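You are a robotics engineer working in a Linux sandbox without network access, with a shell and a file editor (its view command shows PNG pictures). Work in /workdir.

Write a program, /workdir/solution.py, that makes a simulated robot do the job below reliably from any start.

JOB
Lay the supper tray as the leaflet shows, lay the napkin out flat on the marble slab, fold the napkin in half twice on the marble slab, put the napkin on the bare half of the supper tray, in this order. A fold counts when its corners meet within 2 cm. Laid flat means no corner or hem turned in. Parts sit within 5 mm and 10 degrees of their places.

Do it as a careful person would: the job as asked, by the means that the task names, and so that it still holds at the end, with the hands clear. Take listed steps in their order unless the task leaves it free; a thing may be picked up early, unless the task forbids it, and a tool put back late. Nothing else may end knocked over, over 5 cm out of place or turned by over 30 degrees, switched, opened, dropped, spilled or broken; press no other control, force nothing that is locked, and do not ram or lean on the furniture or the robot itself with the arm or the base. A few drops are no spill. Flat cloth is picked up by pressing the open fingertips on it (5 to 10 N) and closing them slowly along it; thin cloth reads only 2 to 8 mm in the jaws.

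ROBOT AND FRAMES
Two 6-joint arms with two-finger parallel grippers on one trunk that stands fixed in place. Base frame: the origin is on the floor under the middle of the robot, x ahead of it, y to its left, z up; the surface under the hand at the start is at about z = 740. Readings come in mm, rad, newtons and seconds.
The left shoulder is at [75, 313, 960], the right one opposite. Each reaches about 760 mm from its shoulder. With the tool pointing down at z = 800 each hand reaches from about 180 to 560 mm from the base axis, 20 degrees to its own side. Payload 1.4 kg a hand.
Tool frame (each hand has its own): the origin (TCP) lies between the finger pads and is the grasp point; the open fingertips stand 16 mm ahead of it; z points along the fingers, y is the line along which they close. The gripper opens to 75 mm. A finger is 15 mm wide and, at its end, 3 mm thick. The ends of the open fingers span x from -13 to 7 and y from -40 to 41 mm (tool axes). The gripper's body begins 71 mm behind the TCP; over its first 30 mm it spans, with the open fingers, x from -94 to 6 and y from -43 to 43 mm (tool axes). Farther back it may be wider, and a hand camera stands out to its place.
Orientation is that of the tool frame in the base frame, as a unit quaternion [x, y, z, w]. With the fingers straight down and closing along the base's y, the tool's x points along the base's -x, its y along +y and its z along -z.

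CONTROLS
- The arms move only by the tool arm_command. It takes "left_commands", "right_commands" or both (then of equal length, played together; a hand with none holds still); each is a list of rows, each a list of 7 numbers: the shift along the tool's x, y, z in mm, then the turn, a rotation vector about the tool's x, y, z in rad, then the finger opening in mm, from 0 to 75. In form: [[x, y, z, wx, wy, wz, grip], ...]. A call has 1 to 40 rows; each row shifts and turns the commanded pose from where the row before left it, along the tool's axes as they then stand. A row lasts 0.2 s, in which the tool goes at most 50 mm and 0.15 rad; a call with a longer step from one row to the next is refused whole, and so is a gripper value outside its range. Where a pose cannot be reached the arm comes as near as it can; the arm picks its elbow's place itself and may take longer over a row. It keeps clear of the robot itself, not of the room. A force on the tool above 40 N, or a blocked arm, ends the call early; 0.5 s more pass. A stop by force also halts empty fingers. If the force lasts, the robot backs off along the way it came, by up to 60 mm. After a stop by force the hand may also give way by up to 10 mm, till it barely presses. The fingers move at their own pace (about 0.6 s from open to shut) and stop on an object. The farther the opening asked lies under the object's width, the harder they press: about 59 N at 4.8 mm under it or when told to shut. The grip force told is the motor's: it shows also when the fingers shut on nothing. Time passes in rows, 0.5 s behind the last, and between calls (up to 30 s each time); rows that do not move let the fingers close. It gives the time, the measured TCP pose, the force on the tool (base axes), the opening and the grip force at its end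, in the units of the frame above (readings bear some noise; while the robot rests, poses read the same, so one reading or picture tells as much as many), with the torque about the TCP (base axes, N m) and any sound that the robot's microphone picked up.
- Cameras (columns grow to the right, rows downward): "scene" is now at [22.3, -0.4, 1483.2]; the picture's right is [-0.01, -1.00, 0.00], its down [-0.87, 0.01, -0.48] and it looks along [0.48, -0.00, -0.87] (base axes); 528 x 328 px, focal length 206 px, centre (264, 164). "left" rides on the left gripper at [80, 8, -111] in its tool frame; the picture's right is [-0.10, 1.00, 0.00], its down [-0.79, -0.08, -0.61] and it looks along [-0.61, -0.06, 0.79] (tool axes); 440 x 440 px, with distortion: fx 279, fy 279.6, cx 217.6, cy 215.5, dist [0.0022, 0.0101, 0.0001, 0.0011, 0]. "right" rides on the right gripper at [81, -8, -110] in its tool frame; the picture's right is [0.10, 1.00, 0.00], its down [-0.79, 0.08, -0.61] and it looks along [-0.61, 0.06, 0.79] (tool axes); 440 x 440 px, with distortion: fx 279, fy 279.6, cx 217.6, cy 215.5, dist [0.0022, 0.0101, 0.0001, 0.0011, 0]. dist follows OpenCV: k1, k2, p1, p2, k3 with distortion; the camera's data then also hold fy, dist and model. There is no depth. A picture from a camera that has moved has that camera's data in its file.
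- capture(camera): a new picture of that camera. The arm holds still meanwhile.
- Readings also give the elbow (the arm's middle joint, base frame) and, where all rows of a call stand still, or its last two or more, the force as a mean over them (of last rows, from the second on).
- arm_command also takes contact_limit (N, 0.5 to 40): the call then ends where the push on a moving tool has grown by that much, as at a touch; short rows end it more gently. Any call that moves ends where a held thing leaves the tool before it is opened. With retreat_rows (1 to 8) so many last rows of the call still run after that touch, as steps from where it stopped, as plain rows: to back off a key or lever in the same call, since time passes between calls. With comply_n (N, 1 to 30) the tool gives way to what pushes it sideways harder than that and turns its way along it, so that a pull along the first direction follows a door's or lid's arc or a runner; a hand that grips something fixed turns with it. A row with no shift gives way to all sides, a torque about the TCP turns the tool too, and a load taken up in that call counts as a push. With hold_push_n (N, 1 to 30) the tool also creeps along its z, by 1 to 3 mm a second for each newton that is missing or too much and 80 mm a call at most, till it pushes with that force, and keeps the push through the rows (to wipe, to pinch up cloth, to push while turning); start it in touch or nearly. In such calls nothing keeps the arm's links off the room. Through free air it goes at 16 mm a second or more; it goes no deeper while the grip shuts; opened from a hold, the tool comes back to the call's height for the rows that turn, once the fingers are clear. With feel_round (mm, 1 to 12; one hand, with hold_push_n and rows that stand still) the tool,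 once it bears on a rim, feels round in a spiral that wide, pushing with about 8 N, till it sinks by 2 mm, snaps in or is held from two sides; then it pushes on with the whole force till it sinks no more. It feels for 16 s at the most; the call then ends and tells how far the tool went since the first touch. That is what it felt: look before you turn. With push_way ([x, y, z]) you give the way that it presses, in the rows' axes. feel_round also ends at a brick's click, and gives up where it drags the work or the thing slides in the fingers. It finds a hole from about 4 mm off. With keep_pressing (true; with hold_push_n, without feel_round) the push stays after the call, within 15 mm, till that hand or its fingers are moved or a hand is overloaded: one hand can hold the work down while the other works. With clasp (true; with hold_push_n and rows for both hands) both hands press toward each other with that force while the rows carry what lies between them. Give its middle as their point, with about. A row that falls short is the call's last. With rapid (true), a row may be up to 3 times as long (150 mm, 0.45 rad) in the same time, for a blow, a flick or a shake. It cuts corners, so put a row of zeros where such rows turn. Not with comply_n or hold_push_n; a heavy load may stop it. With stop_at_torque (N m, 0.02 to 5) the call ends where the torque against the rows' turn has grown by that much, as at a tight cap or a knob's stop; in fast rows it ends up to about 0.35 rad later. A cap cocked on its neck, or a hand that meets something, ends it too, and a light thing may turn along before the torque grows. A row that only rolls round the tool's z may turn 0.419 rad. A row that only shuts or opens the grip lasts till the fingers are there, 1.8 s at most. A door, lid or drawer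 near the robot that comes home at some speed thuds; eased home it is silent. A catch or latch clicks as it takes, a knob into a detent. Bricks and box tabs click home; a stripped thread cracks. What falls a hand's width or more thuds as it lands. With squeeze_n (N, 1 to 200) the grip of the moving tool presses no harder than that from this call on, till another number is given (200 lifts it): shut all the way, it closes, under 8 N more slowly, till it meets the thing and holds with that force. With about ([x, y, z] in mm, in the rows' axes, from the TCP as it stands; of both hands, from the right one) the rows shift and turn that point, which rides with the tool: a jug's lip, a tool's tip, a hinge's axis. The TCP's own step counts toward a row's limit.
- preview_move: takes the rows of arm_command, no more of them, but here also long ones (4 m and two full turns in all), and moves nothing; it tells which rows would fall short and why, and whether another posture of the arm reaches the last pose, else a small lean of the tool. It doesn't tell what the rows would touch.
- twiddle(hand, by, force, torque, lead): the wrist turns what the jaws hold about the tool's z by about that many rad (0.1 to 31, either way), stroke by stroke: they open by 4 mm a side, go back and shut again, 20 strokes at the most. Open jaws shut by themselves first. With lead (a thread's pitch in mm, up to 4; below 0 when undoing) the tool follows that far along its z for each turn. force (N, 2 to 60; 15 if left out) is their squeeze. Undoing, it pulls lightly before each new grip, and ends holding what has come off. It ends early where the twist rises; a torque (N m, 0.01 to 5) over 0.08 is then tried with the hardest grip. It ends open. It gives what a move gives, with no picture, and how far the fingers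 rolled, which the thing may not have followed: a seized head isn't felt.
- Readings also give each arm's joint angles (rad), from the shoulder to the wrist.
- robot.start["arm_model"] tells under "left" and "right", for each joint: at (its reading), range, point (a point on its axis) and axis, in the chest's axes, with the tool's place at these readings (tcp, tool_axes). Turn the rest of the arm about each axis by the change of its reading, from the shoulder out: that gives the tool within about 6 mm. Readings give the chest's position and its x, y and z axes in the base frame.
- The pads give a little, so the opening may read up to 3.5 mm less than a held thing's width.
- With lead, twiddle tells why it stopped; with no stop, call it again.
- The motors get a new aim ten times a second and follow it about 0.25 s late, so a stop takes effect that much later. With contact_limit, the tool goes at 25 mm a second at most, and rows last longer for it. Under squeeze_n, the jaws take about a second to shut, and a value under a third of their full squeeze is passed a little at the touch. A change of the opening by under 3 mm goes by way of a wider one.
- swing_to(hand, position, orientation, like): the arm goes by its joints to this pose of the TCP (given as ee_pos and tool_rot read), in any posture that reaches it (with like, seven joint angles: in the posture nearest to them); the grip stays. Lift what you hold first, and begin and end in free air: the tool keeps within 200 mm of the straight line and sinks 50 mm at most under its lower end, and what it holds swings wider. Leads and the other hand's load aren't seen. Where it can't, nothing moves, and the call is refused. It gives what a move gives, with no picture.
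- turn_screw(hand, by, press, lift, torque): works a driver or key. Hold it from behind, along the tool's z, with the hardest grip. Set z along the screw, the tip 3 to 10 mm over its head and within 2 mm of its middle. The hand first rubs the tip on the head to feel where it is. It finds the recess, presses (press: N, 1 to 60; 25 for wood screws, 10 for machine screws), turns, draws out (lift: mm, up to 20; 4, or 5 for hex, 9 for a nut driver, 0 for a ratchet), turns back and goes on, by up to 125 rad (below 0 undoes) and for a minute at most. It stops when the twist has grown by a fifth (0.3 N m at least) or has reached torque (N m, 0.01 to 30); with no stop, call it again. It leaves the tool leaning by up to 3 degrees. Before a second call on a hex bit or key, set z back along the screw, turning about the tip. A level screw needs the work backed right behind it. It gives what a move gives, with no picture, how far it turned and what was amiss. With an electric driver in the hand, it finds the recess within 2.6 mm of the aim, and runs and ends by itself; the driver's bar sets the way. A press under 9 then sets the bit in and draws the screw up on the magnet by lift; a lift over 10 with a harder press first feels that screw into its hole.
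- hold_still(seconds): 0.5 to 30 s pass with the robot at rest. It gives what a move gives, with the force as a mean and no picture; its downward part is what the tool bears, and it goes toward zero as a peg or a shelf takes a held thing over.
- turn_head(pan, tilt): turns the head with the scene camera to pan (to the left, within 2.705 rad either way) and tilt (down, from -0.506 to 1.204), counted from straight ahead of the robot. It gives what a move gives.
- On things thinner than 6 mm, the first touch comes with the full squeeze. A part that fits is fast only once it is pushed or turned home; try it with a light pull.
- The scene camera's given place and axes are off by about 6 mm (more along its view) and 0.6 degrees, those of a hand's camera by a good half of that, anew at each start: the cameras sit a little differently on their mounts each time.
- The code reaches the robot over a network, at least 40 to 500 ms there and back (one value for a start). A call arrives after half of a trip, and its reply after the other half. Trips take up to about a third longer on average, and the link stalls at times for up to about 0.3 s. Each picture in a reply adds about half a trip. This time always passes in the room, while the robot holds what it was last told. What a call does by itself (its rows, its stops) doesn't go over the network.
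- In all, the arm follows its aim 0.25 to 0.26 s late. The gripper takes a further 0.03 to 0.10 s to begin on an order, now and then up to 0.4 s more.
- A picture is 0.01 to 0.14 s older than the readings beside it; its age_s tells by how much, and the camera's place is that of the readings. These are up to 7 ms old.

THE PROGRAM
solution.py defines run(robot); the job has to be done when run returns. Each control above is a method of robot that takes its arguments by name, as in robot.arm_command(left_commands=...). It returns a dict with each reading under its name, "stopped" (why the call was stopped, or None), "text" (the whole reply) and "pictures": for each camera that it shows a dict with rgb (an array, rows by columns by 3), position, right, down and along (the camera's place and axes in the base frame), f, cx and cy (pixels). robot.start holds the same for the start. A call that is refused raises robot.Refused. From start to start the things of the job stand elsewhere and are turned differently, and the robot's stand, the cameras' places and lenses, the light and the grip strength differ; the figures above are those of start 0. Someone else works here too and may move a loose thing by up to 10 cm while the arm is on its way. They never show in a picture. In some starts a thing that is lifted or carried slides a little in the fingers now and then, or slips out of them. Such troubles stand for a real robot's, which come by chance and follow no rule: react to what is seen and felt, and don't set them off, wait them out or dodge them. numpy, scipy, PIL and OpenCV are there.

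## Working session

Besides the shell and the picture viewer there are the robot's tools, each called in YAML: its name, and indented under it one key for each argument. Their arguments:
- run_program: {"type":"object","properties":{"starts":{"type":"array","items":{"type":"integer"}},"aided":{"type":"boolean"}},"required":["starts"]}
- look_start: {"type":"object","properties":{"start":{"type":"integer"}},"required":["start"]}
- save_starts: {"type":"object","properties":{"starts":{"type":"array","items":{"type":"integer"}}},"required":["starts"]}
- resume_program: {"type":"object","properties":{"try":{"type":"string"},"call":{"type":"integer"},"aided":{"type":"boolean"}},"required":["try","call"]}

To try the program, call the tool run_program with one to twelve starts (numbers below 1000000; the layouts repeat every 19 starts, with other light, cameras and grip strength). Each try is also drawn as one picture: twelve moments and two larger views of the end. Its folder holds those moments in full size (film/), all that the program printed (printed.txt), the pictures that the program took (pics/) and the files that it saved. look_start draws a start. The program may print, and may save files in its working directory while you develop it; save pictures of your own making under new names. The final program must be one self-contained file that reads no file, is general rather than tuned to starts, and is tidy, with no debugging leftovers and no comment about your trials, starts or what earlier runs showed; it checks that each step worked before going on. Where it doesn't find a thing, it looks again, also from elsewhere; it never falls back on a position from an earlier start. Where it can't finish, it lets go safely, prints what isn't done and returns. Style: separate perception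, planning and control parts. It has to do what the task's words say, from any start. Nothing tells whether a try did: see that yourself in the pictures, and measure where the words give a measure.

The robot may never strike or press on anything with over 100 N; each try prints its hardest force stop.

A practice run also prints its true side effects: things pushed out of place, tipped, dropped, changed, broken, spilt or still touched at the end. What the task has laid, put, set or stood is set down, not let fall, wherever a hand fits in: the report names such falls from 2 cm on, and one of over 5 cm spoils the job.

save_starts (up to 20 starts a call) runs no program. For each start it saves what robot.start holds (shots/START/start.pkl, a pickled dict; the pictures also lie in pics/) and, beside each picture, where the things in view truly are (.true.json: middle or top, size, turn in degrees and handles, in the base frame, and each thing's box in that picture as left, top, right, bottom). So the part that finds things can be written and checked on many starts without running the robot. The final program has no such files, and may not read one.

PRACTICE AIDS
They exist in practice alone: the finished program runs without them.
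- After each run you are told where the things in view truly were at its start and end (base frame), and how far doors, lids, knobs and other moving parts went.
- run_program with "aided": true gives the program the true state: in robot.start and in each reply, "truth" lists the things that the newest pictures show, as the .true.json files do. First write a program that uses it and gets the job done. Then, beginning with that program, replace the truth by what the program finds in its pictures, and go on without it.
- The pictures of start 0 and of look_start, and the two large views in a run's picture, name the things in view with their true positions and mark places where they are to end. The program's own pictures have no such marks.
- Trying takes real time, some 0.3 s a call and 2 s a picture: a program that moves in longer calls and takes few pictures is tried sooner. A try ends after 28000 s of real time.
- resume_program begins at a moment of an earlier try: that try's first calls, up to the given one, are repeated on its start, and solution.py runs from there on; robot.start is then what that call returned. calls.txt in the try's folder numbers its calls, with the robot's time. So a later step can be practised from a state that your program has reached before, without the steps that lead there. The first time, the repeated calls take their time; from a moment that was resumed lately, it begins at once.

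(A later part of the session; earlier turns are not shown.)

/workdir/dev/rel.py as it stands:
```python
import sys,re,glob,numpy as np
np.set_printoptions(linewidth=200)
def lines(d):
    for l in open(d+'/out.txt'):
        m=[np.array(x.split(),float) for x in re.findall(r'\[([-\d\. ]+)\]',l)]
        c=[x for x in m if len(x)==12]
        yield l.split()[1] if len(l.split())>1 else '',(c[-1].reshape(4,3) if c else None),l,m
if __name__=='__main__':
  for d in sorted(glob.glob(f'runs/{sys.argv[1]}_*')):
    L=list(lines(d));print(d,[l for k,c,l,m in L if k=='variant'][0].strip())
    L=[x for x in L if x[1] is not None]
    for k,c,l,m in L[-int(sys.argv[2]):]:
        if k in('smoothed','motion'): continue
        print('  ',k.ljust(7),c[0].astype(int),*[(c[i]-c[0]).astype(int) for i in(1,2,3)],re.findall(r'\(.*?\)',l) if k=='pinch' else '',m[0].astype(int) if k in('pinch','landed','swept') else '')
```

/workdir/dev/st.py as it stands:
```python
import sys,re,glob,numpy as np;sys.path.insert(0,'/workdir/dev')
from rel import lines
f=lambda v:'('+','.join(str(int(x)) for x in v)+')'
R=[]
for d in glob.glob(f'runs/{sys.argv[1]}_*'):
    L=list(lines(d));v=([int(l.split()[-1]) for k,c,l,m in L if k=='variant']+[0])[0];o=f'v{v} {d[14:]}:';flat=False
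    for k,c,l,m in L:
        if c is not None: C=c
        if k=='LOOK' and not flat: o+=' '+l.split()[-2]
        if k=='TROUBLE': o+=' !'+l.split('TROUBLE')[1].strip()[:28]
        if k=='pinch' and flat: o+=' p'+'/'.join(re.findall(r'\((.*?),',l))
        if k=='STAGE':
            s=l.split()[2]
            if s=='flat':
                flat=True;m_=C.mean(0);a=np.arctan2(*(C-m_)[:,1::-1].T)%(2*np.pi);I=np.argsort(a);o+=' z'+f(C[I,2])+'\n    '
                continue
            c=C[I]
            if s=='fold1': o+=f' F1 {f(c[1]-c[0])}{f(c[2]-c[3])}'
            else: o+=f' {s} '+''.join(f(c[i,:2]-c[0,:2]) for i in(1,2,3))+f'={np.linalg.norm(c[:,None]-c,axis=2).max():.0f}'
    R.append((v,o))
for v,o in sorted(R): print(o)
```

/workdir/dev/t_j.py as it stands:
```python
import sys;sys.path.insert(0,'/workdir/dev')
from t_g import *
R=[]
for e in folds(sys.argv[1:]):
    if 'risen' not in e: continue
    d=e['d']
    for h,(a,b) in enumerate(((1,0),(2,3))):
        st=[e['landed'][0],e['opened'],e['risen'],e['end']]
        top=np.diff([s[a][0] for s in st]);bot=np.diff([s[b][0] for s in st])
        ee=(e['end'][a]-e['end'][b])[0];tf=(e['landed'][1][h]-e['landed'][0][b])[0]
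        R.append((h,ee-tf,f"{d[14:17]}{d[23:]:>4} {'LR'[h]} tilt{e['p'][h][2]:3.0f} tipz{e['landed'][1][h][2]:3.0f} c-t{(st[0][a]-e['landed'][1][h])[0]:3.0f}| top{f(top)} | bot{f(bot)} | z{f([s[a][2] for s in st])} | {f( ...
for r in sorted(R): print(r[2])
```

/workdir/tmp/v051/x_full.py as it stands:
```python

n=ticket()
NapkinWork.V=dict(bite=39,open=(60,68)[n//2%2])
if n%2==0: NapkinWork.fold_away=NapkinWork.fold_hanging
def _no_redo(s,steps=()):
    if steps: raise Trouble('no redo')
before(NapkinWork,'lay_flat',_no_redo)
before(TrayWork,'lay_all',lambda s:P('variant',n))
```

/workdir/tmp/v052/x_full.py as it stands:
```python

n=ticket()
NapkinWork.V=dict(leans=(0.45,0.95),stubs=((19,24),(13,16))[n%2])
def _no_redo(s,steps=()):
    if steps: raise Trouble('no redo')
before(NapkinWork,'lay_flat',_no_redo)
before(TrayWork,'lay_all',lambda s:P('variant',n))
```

run_program:
  starts: [610,611,615,616,629,634,635,653,654,672,673]
  aided: true

```text
start 610: the program ran to its end; ended at 545 s after 208 calls; force stops 0; side effects: none; picture: runs/054_start610/film.png
truly, at the start (base frame, mm): pudding cup middle [499.0, 589.0, 767.0], turned 72.0 degrees; cream bottle middle [296.0, 707.0, 790.0], turned -2.0 degrees; cinnamon shaker middle [398.0, 713.0, 769.0], turned -132.0 degrees; pudding spoon middle [219.0, 666.0, 765.0], turned -108.0 degrees; napkin middle [332.0, 313.0, 758.0], its own corners [[353.0, 391.0, 741.0], [363.0, 266.0, 741.0], [296.0, 211.0, 741.0], [219.0, 359.0, 741.0]], 32% lying open; bare half of the supper tray top [286.0, 0.0, 748.0], turned -90.0 degrees; supper tray middle [350.0, 0.0, 752.0], turned -90.0 degrees; serving board middle [309.0, 633.0, 750.0], turned -108.0 degrees
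truly, at the end (base frame, mm): pudding cup middle [499.0, 589.0, 767.0], turned 72.0 degrees; cream bottle middle [296.0, 707.0, 790.0], turned -2.0 degrees; cinnamon shaker middle [398.0, 713.0, 769.0], turned -132.0 degrees; pudding spoon middle [219.0, 666.0, 765.0], turned -108.0 degrees; napkin middle [280.0, -4.0, 753.0], its own corners [[348.0, 66.0, 749.0], [340.0, 67.0, 749.0], [333.0, 81.0, 753.0], [347.0, 66.0, 755.0]], 26% lying open; marble slab top [365.0, 330.0, 740.0], turned -90.0 degrees; bare half of the supper tray top [286.0, 0.0, 748.0], turned -90.0 degrees
truly, parts that move: left lid clip turns from 0 (shut) to 70 (open) degrees: 70 at the start, 70 to 70 on the way, 70 at the end
real time 840 cpu 64 MB 450

start 611: the program ran to its end; ended at 526 s after 202 calls; force stops 0; side effects: none; picture: runs/054_start611/film.png
truly, at the start (base frame, mm): pudding cup middle [571.0, 608.0, 767.0], turned 56.0 degrees; cream bottle middle [408.0, 746.0, 759.0], turned -171.0 degrees; cinnamon shaker middle [337.0, 726.0, 755.0], turned 12.0 degrees; pudding spoon middle [305.0, 595.0, 765.0], turned -79.0 degrees; napkin middle [382.0, 313.0, 758.0], its own corners [[403.0, 391.0, 741.0], [413.0, 266.0, 741.0], [347.0, 211.0, 741.0], [270.0, 359.0, 741.0]], 32% lying open; marble slab top [415.0, 330.0, 740.0], turned -90.0 degrees; bare half of the supper tray top [336.0, 0.0, 748.0], turned -90.0 degrees; supper tray middle [400.0, 0.0, 752.0], turned -90.0 degrees; serving board middle [399.0, 609.0, 750.0], turned -79.0 degrees
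truly, at the end (base frame, mm): pudding cup middle [571.0, 608.0, 767.0], turned 56.0 degrees; cream bottle middle [408.0, 746.0, 759.0], turned -171.0 degrees; cinnamon shaker middle [337.0, 726.0, 755.0], turned 12.0 degrees; pudding spoon middle [305.0, 595.0, 765.0], turned -79.0 degrees; napkin middle [334.0, 10.0, 752.0], its own corners [[387.0, 86.0, 749.0], [387.0, 85.0, 750.0], [388.0, 100.0, 749.0], [389.0, 88.0, 757.0]], 26% lying open; marble slab top [415.0, 330.0, 740.0], turned -90.0 degrees; bare half of the supper tray top [336.0, 0.0, 748.0], turned -90.0 degrees
truly, parts that move: left lid clip turns from 0 (shut) to 70 (open) degrees: 70 at the start, 70 to 70 on the way, 70 at the end; right lid clip turns from 0 (shut) to 70 (open) degrees: 70 at the start, 70 to 70 on the way, 70 at the end
real time 821 cpu 63 MB 488

start 615: the program ran to its end; ended at 539 s after 217 calls; force stops 0; side effects: none; picture: runs/054_start615/film.png
truly, at the start (base frame, mm): pudding cup middle [439.0, 498.0, 777.0], turned -133.0 degrees; cream bottle middle [298.0, 679.0, 780.0], turned -99.0 degrees; cinnamon shaker middle [463.0, 596.0, 779.0], turned 175.0 degrees; pudding spoon middle [234.0, 567.0, 765.0], turned -92.0 degrees; napkin middle [332.0, 263.0, 758.0], its own corners [[353.0, 341.0, 741.0], [363.0, 216.0, 741.0], [296.0, 161.0, 741.0], [219.0, 309.0, 741.0]], 32% lying open; marble slab top [365.0, 280.0, 740.0], turned -90.0 degrees; bare half of the supper tray top [286.0, -50.0, 748.0], turned -90.0 degrees; supper tray middle [350.0, -50.0, 752.0], turned -90.0 degrees; serving board middle [328.0, 559.0, 750.0], turned -92.0 degrees
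truly, at the end (base frame, mm): pudding cup middle [446.0, 508.0, 777.0], turned -126.0 degrees; cinnamon shaker middle [461.0, 597.0, 779.0], turned 169.0 degrees; pudding spoon middle [234.0, 567.0, 765.0], turned -92.0 degrees; napkin middle [279.0, -45.0, 752.0], its own corners [[327.0, 41.0, 749.0], [339.0, 36.0, 749.0], [340.0, 32.0, 757.0], [339.0, 23.0, 753.0]], 25% lying open; marble slab top [365.0, 280.0, 740.0], turned -90.0 degrees; bare half of the supper tray top [286.0, -50.0, 748.0], turned -90.0 degrees
truly, parts that move: left lid clip turns from 0 (shut) to 70 (open) degrees: 70 at the start, 70 to 70 on the way, 70 at the end; little cooker dial turns from 0 (shut) to 180 (open) degrees: 0 at the start, 0 to 0 on the way, 0 at the end
real time 815 cpu 66 MB 461

start 616: the program ran to its end; ended at 632 s after 241 calls; force stops 0; side effects: none; picture: runs/054_start616/film.png
truly, at the start (base frame, mm): pudding cup middle [359.0, 544.0, 767.0], turned 29.0 degrees; cream bottle middle [171.0, 486.0, 780.0], turned -167.0 degrees; cinnamon shaker middle [448.0, 400.0, 779.0], turned -92.0 degrees; pudding spoon middle [258.0, 385.0, 765.0], turned -85.0 degrees; napkin middle [332.0, 113.0, 758.0], its own corners [[353.0, 191.0, 741.0], [363.0, 66.0, 741.0], [297.0, 11.0, 741.0], [220.0, 159.0, 741.0]], 32% lying open; marble slab top [365.0, 130.0, 740.0], turned -90.0 degrees; bare half of the supper tray top [286.0, -200.0, 748.0], turned -90.0 degrees; supper tray middle [350.0, -200.0, 752.0], turned -90.0 degrees; serving board middle [352.0, 391.0, 750.0], turned -85.0 degrees
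truly, at the end (base frame, mm): pudding cup middle [359.0, 544.0, 767.0], turned 29.0 degrees; cream bottle middle [171.0, 486.0, 780.0], turned -167.0 degrees; cinnamon shaker middle [442.0, 402.0, 779.0], turned -95.0 degrees; pudding spoon middle [244.0, 414.0, 765.0], turned -96.0 degrees; napkin middle [291.0, -227.0, 752.0], its own corners [[370.0, -181.0, 749.0], [366.0, -173.0, 749.0], [374.0, -169.0, 749.0], [377.0, -170.0, 749.0]], 26% lying open; marble slab top [365.0, 130.0, 740.0], turned -90.0 degrees; bare half of the supper tray top [286.0, -200.0, 748.0], turned -90.0 degrees; supper tray middle [350.0, -200.0, 752.0], turned -90.0 degrees; daisy pitcher middle [425.0, -598.0, 800.0], turned -90.0 degrees; coaster middle [275.0, -595.0, 743.0], turned -90.0 degrees; left lid clip middle [385.0, -710.0, 833.0], turned to 70.0 degrees (shut 0.0, open 70.0); supper tray leaflet middle [722.0, 110.0, 873.0], turned -109.0 degrees
truly, parts that move: left lid clip turns from 0 (shut) to 70 (open) degrees: 70 at the start, 70 to 70 on the way, 70 at the end
CRASH Trouble("the napkin isn't on the tray's bare half")
real time 865 cpu 64 MB 460

start 629: the program ran to its end; ended at 510 s after 205 calls; force stops 0; side effects: none; picture: runs/054_start629/film.png
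truly, at the start (base frame, mm): pudding cup middle [500.0, 589.0, 767.0], turned 71.0 degrees; cream bottle middle [296.0, 707.0, 790.0], turned -2.0 degrees; cinnamon shaker middle [398.0, 712.0, 769.0], turned -132.0 degrees; pudding spoon middle [220.0, 666.0, 765.0], turned -108.0 degrees; napkin middle [332.0, 313.0, 758.0], its own corners [[353.0, 391.0, 741.0], [363.0, 266.0, 741.0], [297.0, 211.0, 741.0], [220.0, 359.0, 741.0]], 32% lying open; bare half of the supper tray top [286.0, 0.0, 748.0], turned -90.0 degrees; supper tray middle [350.0, 0.0, 752.0], turned -90.0 degrees; serving board middle [309.0, 633.0, 750.0], turned -108.0 degrees
truly, at the end (base frame, mm): pudding cup middle [500.0, 589.0, 767.0], turned 71.0 degrees; cream bottle middle [296.0, 707.0, 790.0], turned -2.0 degrees; cinnamon shaker middle [398.0, 712.0, 769.0], turned -132.0 degrees; pudding spoon middle [220.0, 666.0, 765.0], turned -108.0 degrees; napkin middle [279.0, 10.0, 752.0], its own corners [[331.0, 92.0, 749.0], [327.0, 99.0, 749.0], [338.0, 93.0, 749.0], [327.0, 85.0, 753.0]], 26% lying open; marble slab top [365.0, 330.0, 740.0], turned -90.0 degrees; bare half of the supper tray top [286.0, 0.0, 748.0], turned -90.0 degrees
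truly, parts that move: left lid clip turns from 0 (shut) to 70 (open) degrees: 70 at the start, 70 to 70 on the way, 70 at the end
real time 808 cpu 70 MB 459

start 634: the program ran to its end; ended at 675 s after 266 calls; force stops 0; side effects: none; picture: runs/054_start634/film.png
truly, at the start (base frame, mm): pudding cup middle [439.0, 498.0, 777.0], turned -133.0 degrees; cream bottle middle [298.0, 679.0, 780.0], turned -99.0 degrees; cinnamon shaker middle [463.0, 596.0, 779.0], turned 175.0 degrees; pudding spoon middle [234.0, 567.0, 765.0], turned -92.0 degrees; napkin middle [332.0, 263.0, 758.0], its own corners [[353.0, 341.0, 741.0], [363.0, 216.0, 741.0], [296.0, 161.0, 741.0], [219.0, 309.0, 741.0]], 32% lying open; marble slab top [365.0, 280.0, 740.0], turned -90.0 degrees; bare half of the supper tray top [286.0, -50.0, 748.0], turned -90.0 degrees; supper tray middle [350.0, -50.0, 752.0], turned -90.0 degrees; serving board middle [328.0, 559.0, 750.0], turned -92.0 degrees
truly, at the end (base frame, mm): pudding cup middle [515.0, 503.0, 768.0], turned -92.0 degrees; cream bottle middle [298.0, 679.0, 780.0], turned -99.0 degrees; cinnamon shaker middle [451.0, 601.0, 779.0], turned -174.0 degrees; pudding spoon middle [234.0, 567.0, 765.0], turned -92.0 degrees; napkin middle [277.0, -38.0, 752.0], its own corners [[314.0, 51.0, 750.0], [315.0, 41.0, 760.0], [330.0, 47.0, 763.0], [336.0, 29.0, 757.0]], 27% lying open; marble slab top [365.0, 280.0, 740.0], turned -90.0 degrees; bare half of the supper tray top [286.0, -50.0, 748.0], turned -90.0 degrees
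truly, parts that move: left lid clip turns from 0 (shut) to 70 (open) degrees: 70 at the start, 70 to 70 on the way, 70 at the end; little cooker dial turns from 0 (shut) to 180 (open) degrees: 0 at the start, 0 to 0 on the way, 0 at the end
real time 978 cpu 76 MB 488

start 635: the program ran to its end; ended at 605 s after 249 calls; force stops 0; side effects: none; picture: runs/054_start635/film.png
truly, at the start (base frame, mm): pudding cup middle [359.0, 544.0, 767.0], turned 29.0 degrees; cream bottle middle [171.0, 486.0, 780.0], turned -167.0 degrees; cinnamon shaker middle [448.0, 400.0, 779.0], turned -92.0 degrees; pudding spoon middle [258.0, 385.0, 765.0], turned -85.0 degrees; napkin middle [332.0, 113.0, 758.0], its own corners [[353.0, 191.0, 741.0], [363.0, 66.0, 741.0], [297.0, 11.0, 741.0], [220.0, 159.0, 741.0]], 32% lying open; marble slab top [365.0, 130.0, 740.0], turned -90.0 degrees; bare half of the supper tray top [286.0, -200.0, 748.0], turned -90.0 degrees; supper tray middle [350.0, -200.0, 752.0], turned -90.0 degrees; serving board middle [352.0, 391.0, 750.0], turned -85.0 degrees
truly, at the end (base frame, mm): pudding cup middle [359.0, 544.0, 767.0], turned 29.0 degrees; cream bottle middle [171.0, 486.0, 780.0], turned -167.0 degrees; cinnamon shaker middle [448.0, 400.0, 779.0], turned -92.0 degrees; pudding spoon middle [266.0, 386.0, 765.0], turned -100.0 degrees; napkin middle [392.0, 192.0, 744.0], its own corners [[449.0, 258.0, 742.0], [459.0, 257.0, 741.0], [448.0, 287.0, 748.0], [447.0, 258.0, 745.0]], 27% lying open; marble slab top [365.0, 130.0, 740.0], turned -90.0 degrees; bare half of the supper tray top [286.0, -200.0, 748.0], turned -90.0 degrees; daisy pitcher middle [425.0, -598.0, 800.0], turned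 -90.0 degrees; coaster middle [275.0, -595.0, 743.0], turned -90.0 degrees; supper tray middle [350.0, -200.0, 752.0], turned -90.0 degrees; supper tray leaflet middle [722.0, 110.0, 873.0], turned -109.0 degrees; serving board middle [352.0, 391.0, 750.0], turned -85.0 degrees; left lid clip middle [385.0, -710.0, 833.0], turned to 70.0 degrees (shut 0.0, open 70.0)
truly, parts that move: left lid clip turns from 0 (shut) to 70 (open) degrees: 70 at the start, 70 to 70 on the way, 70 at the end
CRASH Trouble("the napkin's corners don't meet")
real time 805 cpu 63 MB 444

start 653: the program ran to its end; ended at 555 s after 234 calls; force stops 0; side effects: none; picture: runs/054_start653/film.png
truly, at the start (base frame, mm): pudding cup middle [439.0, 497.0, 777.0], turned -133.0 degrees; cream bottle middle [298.0, 679.0, 780.0], turned -99.0 degrees; cinnamon shaker middle [463.0, 595.0, 779.0], turned 175.0 degrees; pudding spoon middle [234.0, 567.0, 765.0], turned -93.0 degrees; napkin middle [332.0, 263.0, 758.0], its own corners [[353.0, 341.0, 741.0], [363.0, 216.0, 741.0], [297.0, 161.0, 741.0], [220.0, 309.0, 741.0]], 32% lying open; marble slab top [365.0, 280.0, 740.0], turned -90.0 degrees; bare half of the supper tray top [286.0, -50.0, 748.0], turned -90.0 degrees; supper tray middle [350.0, -50.0, 752.0], turned -90.0 degrees; serving board middle [329.0, 559.0, 750.0], turned -93.0 degrees
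truly, at the end (base frame, mm): pudding cup middle [440.0, 501.0, 777.0], turned -132.0 degrees; cream bottle middle [298.0, 679.0, 780.0], turned -99.0 degrees; cinnamon shaker middle [463.0, 595.0, 779.0], turned 175.0 degrees; pudding spoon middle [234.0, 567.0, 765.0], turned -93.0 degrees; napkin middle [293.0, -58.0, 752.0], its own corners [[353.0, 11.0, 749.0], [356.0, 13.0, 749.0], [369.0, 4.0, 756.0], [371.0, -1.0, 755.0]], 26% lying open; marble slab top [365.0, 280.0, 740.0], turned -90.0 degrees; bare half of the supper tray top [286.0, -50.0, 748.0], turned -90.0 degrees
truly, parts that move: left lid clip turns from 0 (shut) to 70 (open) degrees: 70 at the start, 70 to 70 on the way, 70 at the end; little cooker dial turns from 0 (shut) to 180 (open) degrees: 0 at the start, 0 to 0 on the way, 0 at the end
real time 793 cpu 61 MB 443

start 654: the program ran to its end; ended at 678 s after 274 calls; force stops 0; side effects: none; picture: runs/054_start654/film.png
truly, at the start (base frame, mm): pudding cup middle [359.0, 544.0, 767.0], turned 29.0 degrees; cinnamon shaker middle [448.0, 401.0, 779.0], turned -92.0 degrees; pudding spoon middle [257.0, 385.0, 765.0], turned -85.0 degrees; napkin middle [332.0, 113.0, 758.0], its own corners [[353.0, 191.0, 741.0], [363.0, 66.0, 741.0], [297.0, 11.0, 741.0], [220.0, 159.0, 741.0]], 32% lying open; marble slab top [365.0, 130.0, 740.0], turned -90.0 degrees; bare half of the supper tray top [286.0, -200.0, 748.0], turned -90.0 degrees; supper tray middle [350.0, -200.0, 752.0], turned -90.0 degrees; serving board middle [352.0, 391.0, 750.0], turned -85.0 degrees
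truly, at the end (base frame, mm): cinnamon shaker middle [448.0, 401.0, 779.0], turned -91.0 degrees; pudding spoon middle [257.0, 389.0, 765.0], turned -93.0 degrees; napkin middle [446.0, 232.0, 745.0], its own corners [[507.0, 306.0, 744.0], [494.0, 303.0, 742.0], [485.0, 325.0, 752.0], [525.0, 306.0, 741.0]], 27% lying open; marble slab top [365.0, 130.0, 740.0], turned -90.0 degrees; bare half of the supper tray top [286.0, -200.0, 748.0], turned -90.0 degrees; serving board middle [352.0, 391.0, 750.0], turned -85.0 degrees; daisy pitcher middle [425.0, -598.0, 800.0], turned -90.0 degrees; coaster middle [275.0, -595.0, 743.0], turned -90.0 degrees; supper tray middle [350.0, -200.0, 752.0], turned -90.0 degrees; supper tray leaflet middle [722.0, 111.0, 873.0], turned -109.0 degrees; left lid clip middle [385.0, -710.0, 833.0], turned to 70.0 degrees (shut 0.0, open 70.0)
truly, parts that move: left lid clip turns from 0 (shut) to 70 (open) degrees: 70 at the start, 70 to 70 on the way, 70 at the end
CRASH Trouble("the napkin's corners don't meet")
real time 953 cpu 71 MB 477

start 672: the program ran to its end; ended at 611 s after 247 calls; force stops 0; side effects: none; picture: runs/054_start672/film.png
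truly, at the start (base frame, mm): pudding cup middle [439.0, 498.0, 777.0], turned -133.0 degrees; cream bottle middle [298.0, 679.0, 780.0], turned -99.0 degrees; cinnamon shaker middle [463.0, 596.0, 779.0], turned 175.0 degrees; pudding spoon middle [234.0, 567.0, 765.0], turned -92.0 degrees; napkin middle [332.0, 263.0, 758.0], its own corners [[353.0, 341.0, 741.0], [363.0, 216.0, 741.0], [296.0, 161.0, 741.0], [219.0, 309.0, 741.0]], 32% lying open; marble slab top [365.0, 280.0, 740.0], turned -90.0 degrees; bare half of the supper tray top [286.0, -50.0, 748.0], turned -90.0 degrees; supper tray middle [350.0, -50.0, 752.0], turned -90.0 degrees; serving board middle [328.0, 559.0, 750.0], turned -92.0 degrees
truly, at the end (base frame, mm): pudding cup middle [435.0, 526.0, 777.0], turned -144.0 degrees; cream bottle middle [298.0, 679.0, 780.0], turned -99.0 degrees; pudding spoon middle [234.0, 567.0, 765.0], turned -92.0 degrees; napkin middle [280.0, -35.0, 753.0], its own corners [[327.0, 43.0, 751.0], [329.0, 43.0, 751.0], [330.0, 61.0, 763.0], [334.0, 46.0, 756.0]], 26% lying open; marble slab top [365.0, 280.0, 740.0], turned -90.0 degrees; bare half of the supper tray top [286.0, -50.0, 748.0], turned -90.0 degrees
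truly, parts that move: left lid clip turns from 0 (shut) to 70 (open) degrees: 70 at the start, 70 to 70 on the way, 70 at the end; little cooker dial turns from 0 (shut) to 180 (open) degrees: 0 at the start, 0 to 0 on the way, 0 at the end
real time 874 cpu 69 MB 488

start 673: the program did not end by itself; ended at 432 s after 179 calls; force stops 0; side effects: supper napkin is still touched; picture: runs/054_start673/film.png
truly, at the start (base frame, mm): pudding cup middle [359.0, 544.0, 767.0], turned 29.0 degrees; cream bottle middle [171.0, 486.0, 780.0], turned -166.0 degrees; cinnamon shaker middle [448.0, 401.0, 779.0], turned -92.0 degrees; pudding spoon middle [257.0, 385.0, 765.0], turned -85.0 degrees; napkin middle [332.0, 113.0, 758.0], its own corners [[353.0, 191.0, 741.0], [363.0, 66.0, 741.0], [297.0, 11.0, 741.0], [220.0, 159.0, 741.0]], 32% lying open; marble slab top [365.0, 130.0, 740.0], turned -90.0 degrees; bare half of the supper tray top [286.0, -200.0, 748.0], turned -90.0 degrees; serving board middle [352.0, 391.0, 750.0], turned -85.0 degrees; supper tray middle [350.0, -200.0, 752.0], turned -90.0 degrees
truly, at the end (base frame, mm): pudding cup middle [359.0, 544.0, 767.0], turned 29.0 degrees; cinnamon shaker middle [447.0, 400.0, 779.0], turned -94.0 degrees; pudding spoon middle [257.0, 385.0, 765.0], turned -85.0 degrees; napkin middle [397.0, 208.0, 753.0], its own corners [[448.0, 278.0, 741.0], [441.0, 280.0, 741.0], [449.0, 288.0, 741.0], [452.0, 286.0, 741.0]], 23% lying open; marble slab top [365.0, 130.0, 740.0], turned -90.0 degrees; bare half of the supper tray top [286.0, -200.0, 748.0], turned -90.0 degrees; serving board middle [352.0, 391.0, 750.0], turned -85.0 degrees; daisy pitcher middle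 [425.0, -598.0, 800.0], turned -90.0 degrees; coaster middle [275.0, -595.0, 743.0], turned -90.0 degrees; supper tray middle [350.0, -200.0, 752.0], turned -90.0 degrees; left lid clip middle [385.0, -710.0, 833.0], turned to 70.0 degrees (shut 0.0, open 70.0); supper tray leaflet middle [722.0, 111.0, 873.0], turned -109.0 degrees
truly, parts that move: left lid clip turns from 0 (shut) to 70 (open) degrees: 70 at the start, 70 to 70 on the way, 70 at the end
```

```bash
cd /workdir; python3 dev/st.py 054 | cut -c1-330; python3 dev/t_g.py 054; python3 dev/t_j.py 054 | grep ' R '; python3 dev/t_i.py 054
```

```text
v0 654: 0.32 0.39 0.86 0.94 0.95 z(13,11,9,10)
     p1.6/1.6 F1 (-7,13,1)(5,1,0) p8.7 !the cloth is wedged between  p6.5 !the cloth is wedged between  p6.9/1.9 F1 (-11,-1,-7)(-26,-13,-2) p2.9 fold2 (-13,-1)(-23,-3)(5,-13)=38 ironed (-13,-3)(-23,21)(15,-2)=45 ironed (-13,-3)(-23,21)(17,0)=46 ironed (-13,-3)(-22,19)(18,0)=46
v1 615: 0.32 0.44 0.86 0.94 0.96 z(10,13,1,15)
     p1.6/1.6 F1 (15,-8,-2)(17,6,1) p4.0 fold2 (15,-7)(18,-12)(8,-16)=26 ironed (15,-8)(18,-7)(12,-14)=21 p2.2 tray (12,-5)(13,-9)(12,-18)=22
v2 672: 0.32 0.4 0.91 0.95 0.97 z(12,12,6,17)
     p1.7/2.0 F1 (5,1,0)(14,3,7) p8.2 !the cloth is wedged between  p3.6 fold2 (4,1)(8,22)(2,-4)=27 ironed (5,1)(11,24)(10,8)=26 p1.7 tray (2,0)(3,18)(7,3)=22
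v3 610: 0.32 !a hand was stopped ['stopped 0.36 0.39 0.86 0.96 z(6,16,1,24)
     p1.7/1.8 F1 (-7,5,-1)(-4,-2,2) p2.3 fold2 (-5,3)(-12,5)(-10,-4)=26 ironed (-5,2)(-6,15)(5,2)=17 p2.6 tray (-8,1)(-15,15)(-1,0)=22
v4 629: 0.32 0.46 0.89 0.95 0.96 z(7,15,1,21)
     p1.7/1.9 F1 (-2,9,0)(13,12,7) p2.9 fold2 (-2,9)(9,3)(-10,2)=20 ironed (-2,9)(10,3)(-4,5)=14 p2.2 tray (-4,7)(7,1)(-4,-7)=15
v5 673: 0.32 0.42 0.94 0.97 z(6,16,1,15)
     p1.8/1.8 F1 (-7,5,0)(-1,-2,2) p3.0 fold2 (-7,4)(0,14)(4,9)=14 ironed (-7,2)(1,10)(5,9)=19 p2.4
v6 611: 0.32 0.43 0.85 0.95 z(5,16,1,16)
     p1.7/1.7 F1 (2,2,1)(8,-7,5) p2.9 fold2 (2,1)(4,15)(-3,-9)=25 ironed (3,1)(5,18)(3,-2)=20 even (1,-1)(5,6)(0,4)=14 p2.3 tray (0,-1)(1,14)(2,2)=15
v7 616: 0.32 0.41 0.95 0.94 0.95 z(7,9,7,14)
     p1.6/1.6 F1 (-6,10,2)(4,2,0) p4.3 fold2 (-6,8)(-11,9)(-7,-46)=56 ironed (-5,9)(1,18)(3,17)=18 p2.3 tray (-4,8)(4,12)(7,11)=13 !the napkin can't be reached  tray (-4,8)(4,12)(7,11)=13 !the napkin can't be reached  tray (-4,8)(4,12)(7,11)=13 !the napkin can't be reached  tray (-4,8)(4,12)(7,11)=13
v8 634: 0.32 !a hand was stopped ['stopped 0.33 !a hand was stopped ['stopped 0.35 0.41 0.67 0.95 z(13,1,1,13)
     p1.9/1.5 F1 (-6,-12,8)(6,-7,7) p7.5 !the cloth is wedged between  p2.0 fold2 (-5,-14)(11,-5)(15,-25)=32 ironed (1,-11)(14,-5)(16,-26)=33 even (1,-10)(17,-4)(22,-18)=30 p2.0 tray (1,-10)(16,-4)(22,-22)=32
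v9 635: 0.32 !a hand was stopped ['stopped 0.33 0.43 0.9 !a hand was stopped ['stopped 0.91 0.97 z(11,18,4,11)
     !the fingers closed on nothin p1.7/1.9 F1 (9,1,-1)(5,-3,2) p2.4 fold2 (10,-1)(-2,30)(-7,-4)=34 ironed (10,-1)(0,29)(-3,0)=32 ironed (9,0)(-1,30)(-4,1)=32 ironed (10,-1)(-1,29)(-2,0)=33
v10 653: 0.32 0.43 0.89 0.88 0.94 z(3,16,17,19)
     p1.8/1.8 F1 (4,1,0)(3,1,6) p2.4 fold2 (4,2)(14,-8)(6,-12)=20 ironed (4,2)(16,-4)(16,-13)=22 p2.4 tray (3,2)(16,-7)(18,-12)=22
            op yaw tilt     |flat-tip|F0  F1  z   | w1 corner  | landed     | tf   e stored top side
054 616 L   16 -87   0 z 10| -18  15| 257 204  92|   2  11  16|   4  11  14| -20  -6  14  22 145
054 654 L   16 -87   0 z 11| -15  12| 256 200  93|   3  10  14|   6   8  14| -25  -7  18  21 142
054 634 L   19 100   0 z  1| -24   5| 243 185  95|  -2   6   1|   0   5   0| -25  -6  19  20 142
054 629 L   17  94   0 z 15|  -8   5| 259 208  93|   3   6  14|   7   3  13| -22  -2  20  22 144
054 673 L   18 -86   5 z 16| -16  15| 259 201  90|   4   2  21|   9   0  18| -27  -7  20  22 139
054 672 L   17  88   0 z 12| -16  13| 260 205  93|   3  14  15|   7  13  14| -18   5  23  21 138
054 653 L   18  89  -4 z 16| -10  13| 256 207  93|   3  12  13|   4  10  12| -20   4  24  21 141
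054 611 L   17  94   0 z 16| -12  13| 248 192  91|   1   9  19|   7   6  17| -25   2  27  22 136
054 610 L   17  93   0 z 16|  -6   5| 261 195  91|   4  -1  17|  10  -2  15| -35  -7  28  21 145
054 615 L   16  94   0 z 13| -21  14| 246 197  93|   3   5  20|  11   2  20| -21  15  36  17 139
054 673 R   18  93   5 z  1| -23  27| 257 201  92|  -7  25   6|   0  31   6| -23  -1  22  22 141
054 610 R   18  91   4 z  1| -12  19| 261 194  93|   1  12   0|   3  16  -4| -28  -4  24  21 145
054 634 R   15  99   4 z  1| -16  20| 245 179  94|   5  20  14|   3  22  10| -21   6  27  20 144
054 653 R   18  95   5 z 15| -23  14| 242 176  95|   3  18   2|   4  17   1| -24   3  27  21 142
054 611 R   17  93   4 z  1| -19  16| 256 190  92|   2   7   0|   1   7  -1| -21   8  29  22 149
054 616 R   16  92  15 z  7| -12  28| 267 203  92|   4  23   9|   3  23   9| -28   4  32  22 141
054 654 R   16  94  10 z  9| -17  19| 263 203  91|   3  16  12|   2  17  11| -27   5  32  21 142
054 672 R   20  87   4 z  6| -18  18| 252 182  96|   1  15   1|   2  18  -2| -18  14  32  21 141
054 629 R   19  94   3 z  1| -14  19| 262 183  94|   5  15  -2|   5  15  -4| -29  13  42  22 140
054 615 R   16  93  10 z  1| -16  27| 247 178  95|   3  14   3|   1  15   1| -28  17  45  17 140
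054 673 R tilt  5 tipz 19 c-t  0| top  21   0   1 | bot   0   0   0 | z  25  13  13  10 |  -23  -1  22
054 610 R tilt  4 tipz 13 c-t  3| top  22   0   1 | bot   4   0  -2 | z   9  12  12  10 |  -28  -4  24
054 634 R tilt  4 tipz 18 c-t  3| top  24   0   2 | bot   0   0   2 | z  28  18  17  16 |  -21   6  27
054 653 R tilt  5 tipz 18 c-t  4| top  19   0   5 | bot   2   0  -1 | z  19  23  23  13 |  -24   3  27
054 611 R tilt  4 tipz 16 c-t  1| top  25   1  -1 | bot   1   2  -6 | z  15  17  16  16 |  -21   8  29
054 616 R tilt 15 tipz 16 c-t  3| top  28   0  -7 | bot   1   0  -9 | z  25  14  14   8 |  -28   4  32
054 654 R tilt 10 tipz 17 c-t  2| top  30   0  -8 | bot   1   0  -9 | z  28   8   8   6 |  -27   5  32
054 672 R tilt  4 tipz 23 c-t  2| top  23   8   2 | bot   3   3  -3 | z  21  30  23  12 |  -18  14  32
054 629 R tilt  3 tipz 24 c-t  5| top  39   0   1 | bot   7   0  -4 | z  20  18  18  15 |  -29  13  42
054 615 R tilt 10 tipz 13 c-t  1| top  32   7   6 | bot   0  -1   2 | z  14  18  17   5 |  -28  17  45
         op yaw tlt| C-tip flat | D-tip flat | C pinch    | D pinch    | C w1       | D w1       | tf |C-B end |D-C end
054 610  23   0   0|  54 -40  10|  58 -38   8|  47 -10  28|  47 -12  15|  46  -7  27|  46 -10  14| -29|  -7   2|   2  -9 165
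054 611  29   5   0|  60 -31  16|  52 -24  11|  45 -13  12|  44  -6  15|  50  -8  12|  47  -2  14| -40|   2  14|  -7 -24 150
054 615  40   3   0|  68 -25   5|  51 -31   4|  65 -16  12|  46 -15  10|  65  -8   9|  47 -10   9| -33|   3  -5| -10  -4 169
054 616  43   0   0|  66 -37   8|  62 -39   8|  48 -28  17|  34 -35   1|  46 -29  18|  27 -38   1| -37|  -5   1|   4 -55 178
054 629  29   0   0|  66 -26  15|  53 -38   8|  67 -16  16|  44 -22   9|  69  -4  16|  48 -15   8| -36|  11  -6| -19  -1 160
054 634  20   6   0|  45 -27  16|  39 -20   9|  45  -5   6|  35  -7   6|  44  -3   6|  31  -5   8| -26|  16   9|   4 -20 207
054 635  24   0   0|  58 -37   6|  53 -34   4|  43  -5  30|  41 -13   1|  46  -3  26|  42  -1   1| -26| -12  31|  -5 -34 207
054 653  24  -6   0|  51 -33  13|  47 -34   7|  47 -21  19|  35 -21   6|  53 -16  17|  35 -20   6| -32|  10 -10|  -8  -4 186
054 654  29  -1   0|  38 -38   8|  64 -25  10|  41  -7   3|  59  -4   4|  41  -7   2|  60  -5   3| -34| -10  -2|  28 -10 233
054 672  36  -5   0|  51 -42  12|  37 -45   5|  52 -11  13|  33  -4  19|  52  -8  11|  33  -1  19| -44|   4  21|  -6 -26 198
054 673  30  -2   0|  58 -40  10|  59 -38   8|  52 -29   5|  52 -29   3|  52 -25   4|  53 -25   3| -42|   7  10|   4  -5 147
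```

```bash
cd /workdir; ls; ls dev; wc -l dev/p*.py; cat b.sh; cat dev/x_full.py; cat dev/x_cloth.py
```

```text
__pycache__
b.sh
dev
mont.py
pics
runs
shots
solution.py
start0
tab.py
tmp
ba.py
bundle.py
cache.py
devlog.py
ed.py
f1.py
fake.py
fake2.py
fit.py
fit2.py
fl.py
fr.py
g.sh
kin0.py
lag.py
land.py
lays.py
lg.py
ov.py
oz.py
p0_geometry.py
p1_views.py
p2_things.py
p3_napkin.py
p4_planning.py
p5_a_itemplan.py
p5_clothplan.py
p6_control.py
p7_hands.py
p8_items.py
p9_cloth.py
p9z_job.py
pv.py
pz.py
reg.py
reg2.py
rel.py
resid.py
sets.py
st.py
stiff.py
stops.py
sv.py
t_drag.py
t_elev.py
t_even.py
t_f1.py
t_f2.py
t_fan.py
t_find.py
t_flip.py
t_g.py
t_gap.py
t_h.py
t_hang.py
t_hold.py
t_i.py
t_items.py
t_j.py
t_m.py
t_m2.py
t_m3.py
t_mot.py
t_mot2.py
t_on.py
t_p2.py
t_p3.py
t_plan.py
t_plan2.py
t_prof.py
t_rot.py
t_rw.py
t_seat.py
t_st.py
t_table.py
t_top.py
t_top2.py
t_top3.py
t_tr.py
t_tr2.py
t_tr3.py
t_tray.py
t_tray2.py
t_ver.py
t_ver2.py
t_w.py
t_y.py
t_y2.py
vw.py
wp.py
wq.py
x_base.py
x_cal.py
x_close.py
x_cloth.py
x_clothlib.py
x_f2.py
x_full.py
x_hang.py
x_items.py
x_lib2.py
x_meas.py
x_pin.py
x_prev.py
x_shuf.py
   284 dev/p0_geometry.py
   271 dev/p1_views.py
   325 dev/p2_things.py
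   227 dev/p3_napkin.py
   127 dev/p4_planning.py
    91 dev/p5_a_itemplan.py
   110 dev/p5_clothplan.py
   178 dev/p6_control.py
   179 dev/p7_hands.py
   244 dev/p8_items.py
   380 dev/p9_cloth.py
    57 dev/p9z_job.py
    14 dev/pv.py
    21 dev/pz.py
  2508 total
cd /workdir/dev; cat p[0-9]*.py x_base.py "$@" devlog.py > ../solution.py; python3 -m py_compile ../solution.py; date
rm -rf /workdir/tmp/lock*

n=ticket()
NapkinWork.V=[dict(inset=13),dict(inset=20)][n%2]
def _no_redo(s,steps=()):
    if steps: raise Trouble('no redo')
def _cap(s,*a):
    if CAP and DEV.calls()>CAP and not hasattr(s,'flat'): raise Trouble('cap')
CAP=0
before(NapkinWork,'lay_flat',_no_redo)
before(NapkinWork,'look',_cap)
before(TrayWork,'lay_all',lambda s:P('variant',n))

def run(robot):
    H,W=setup(robot);P('variant',n);W.lay_flat();W.fold_twice();W.put_on(W.tray);quiet(H)
CAP=175
```

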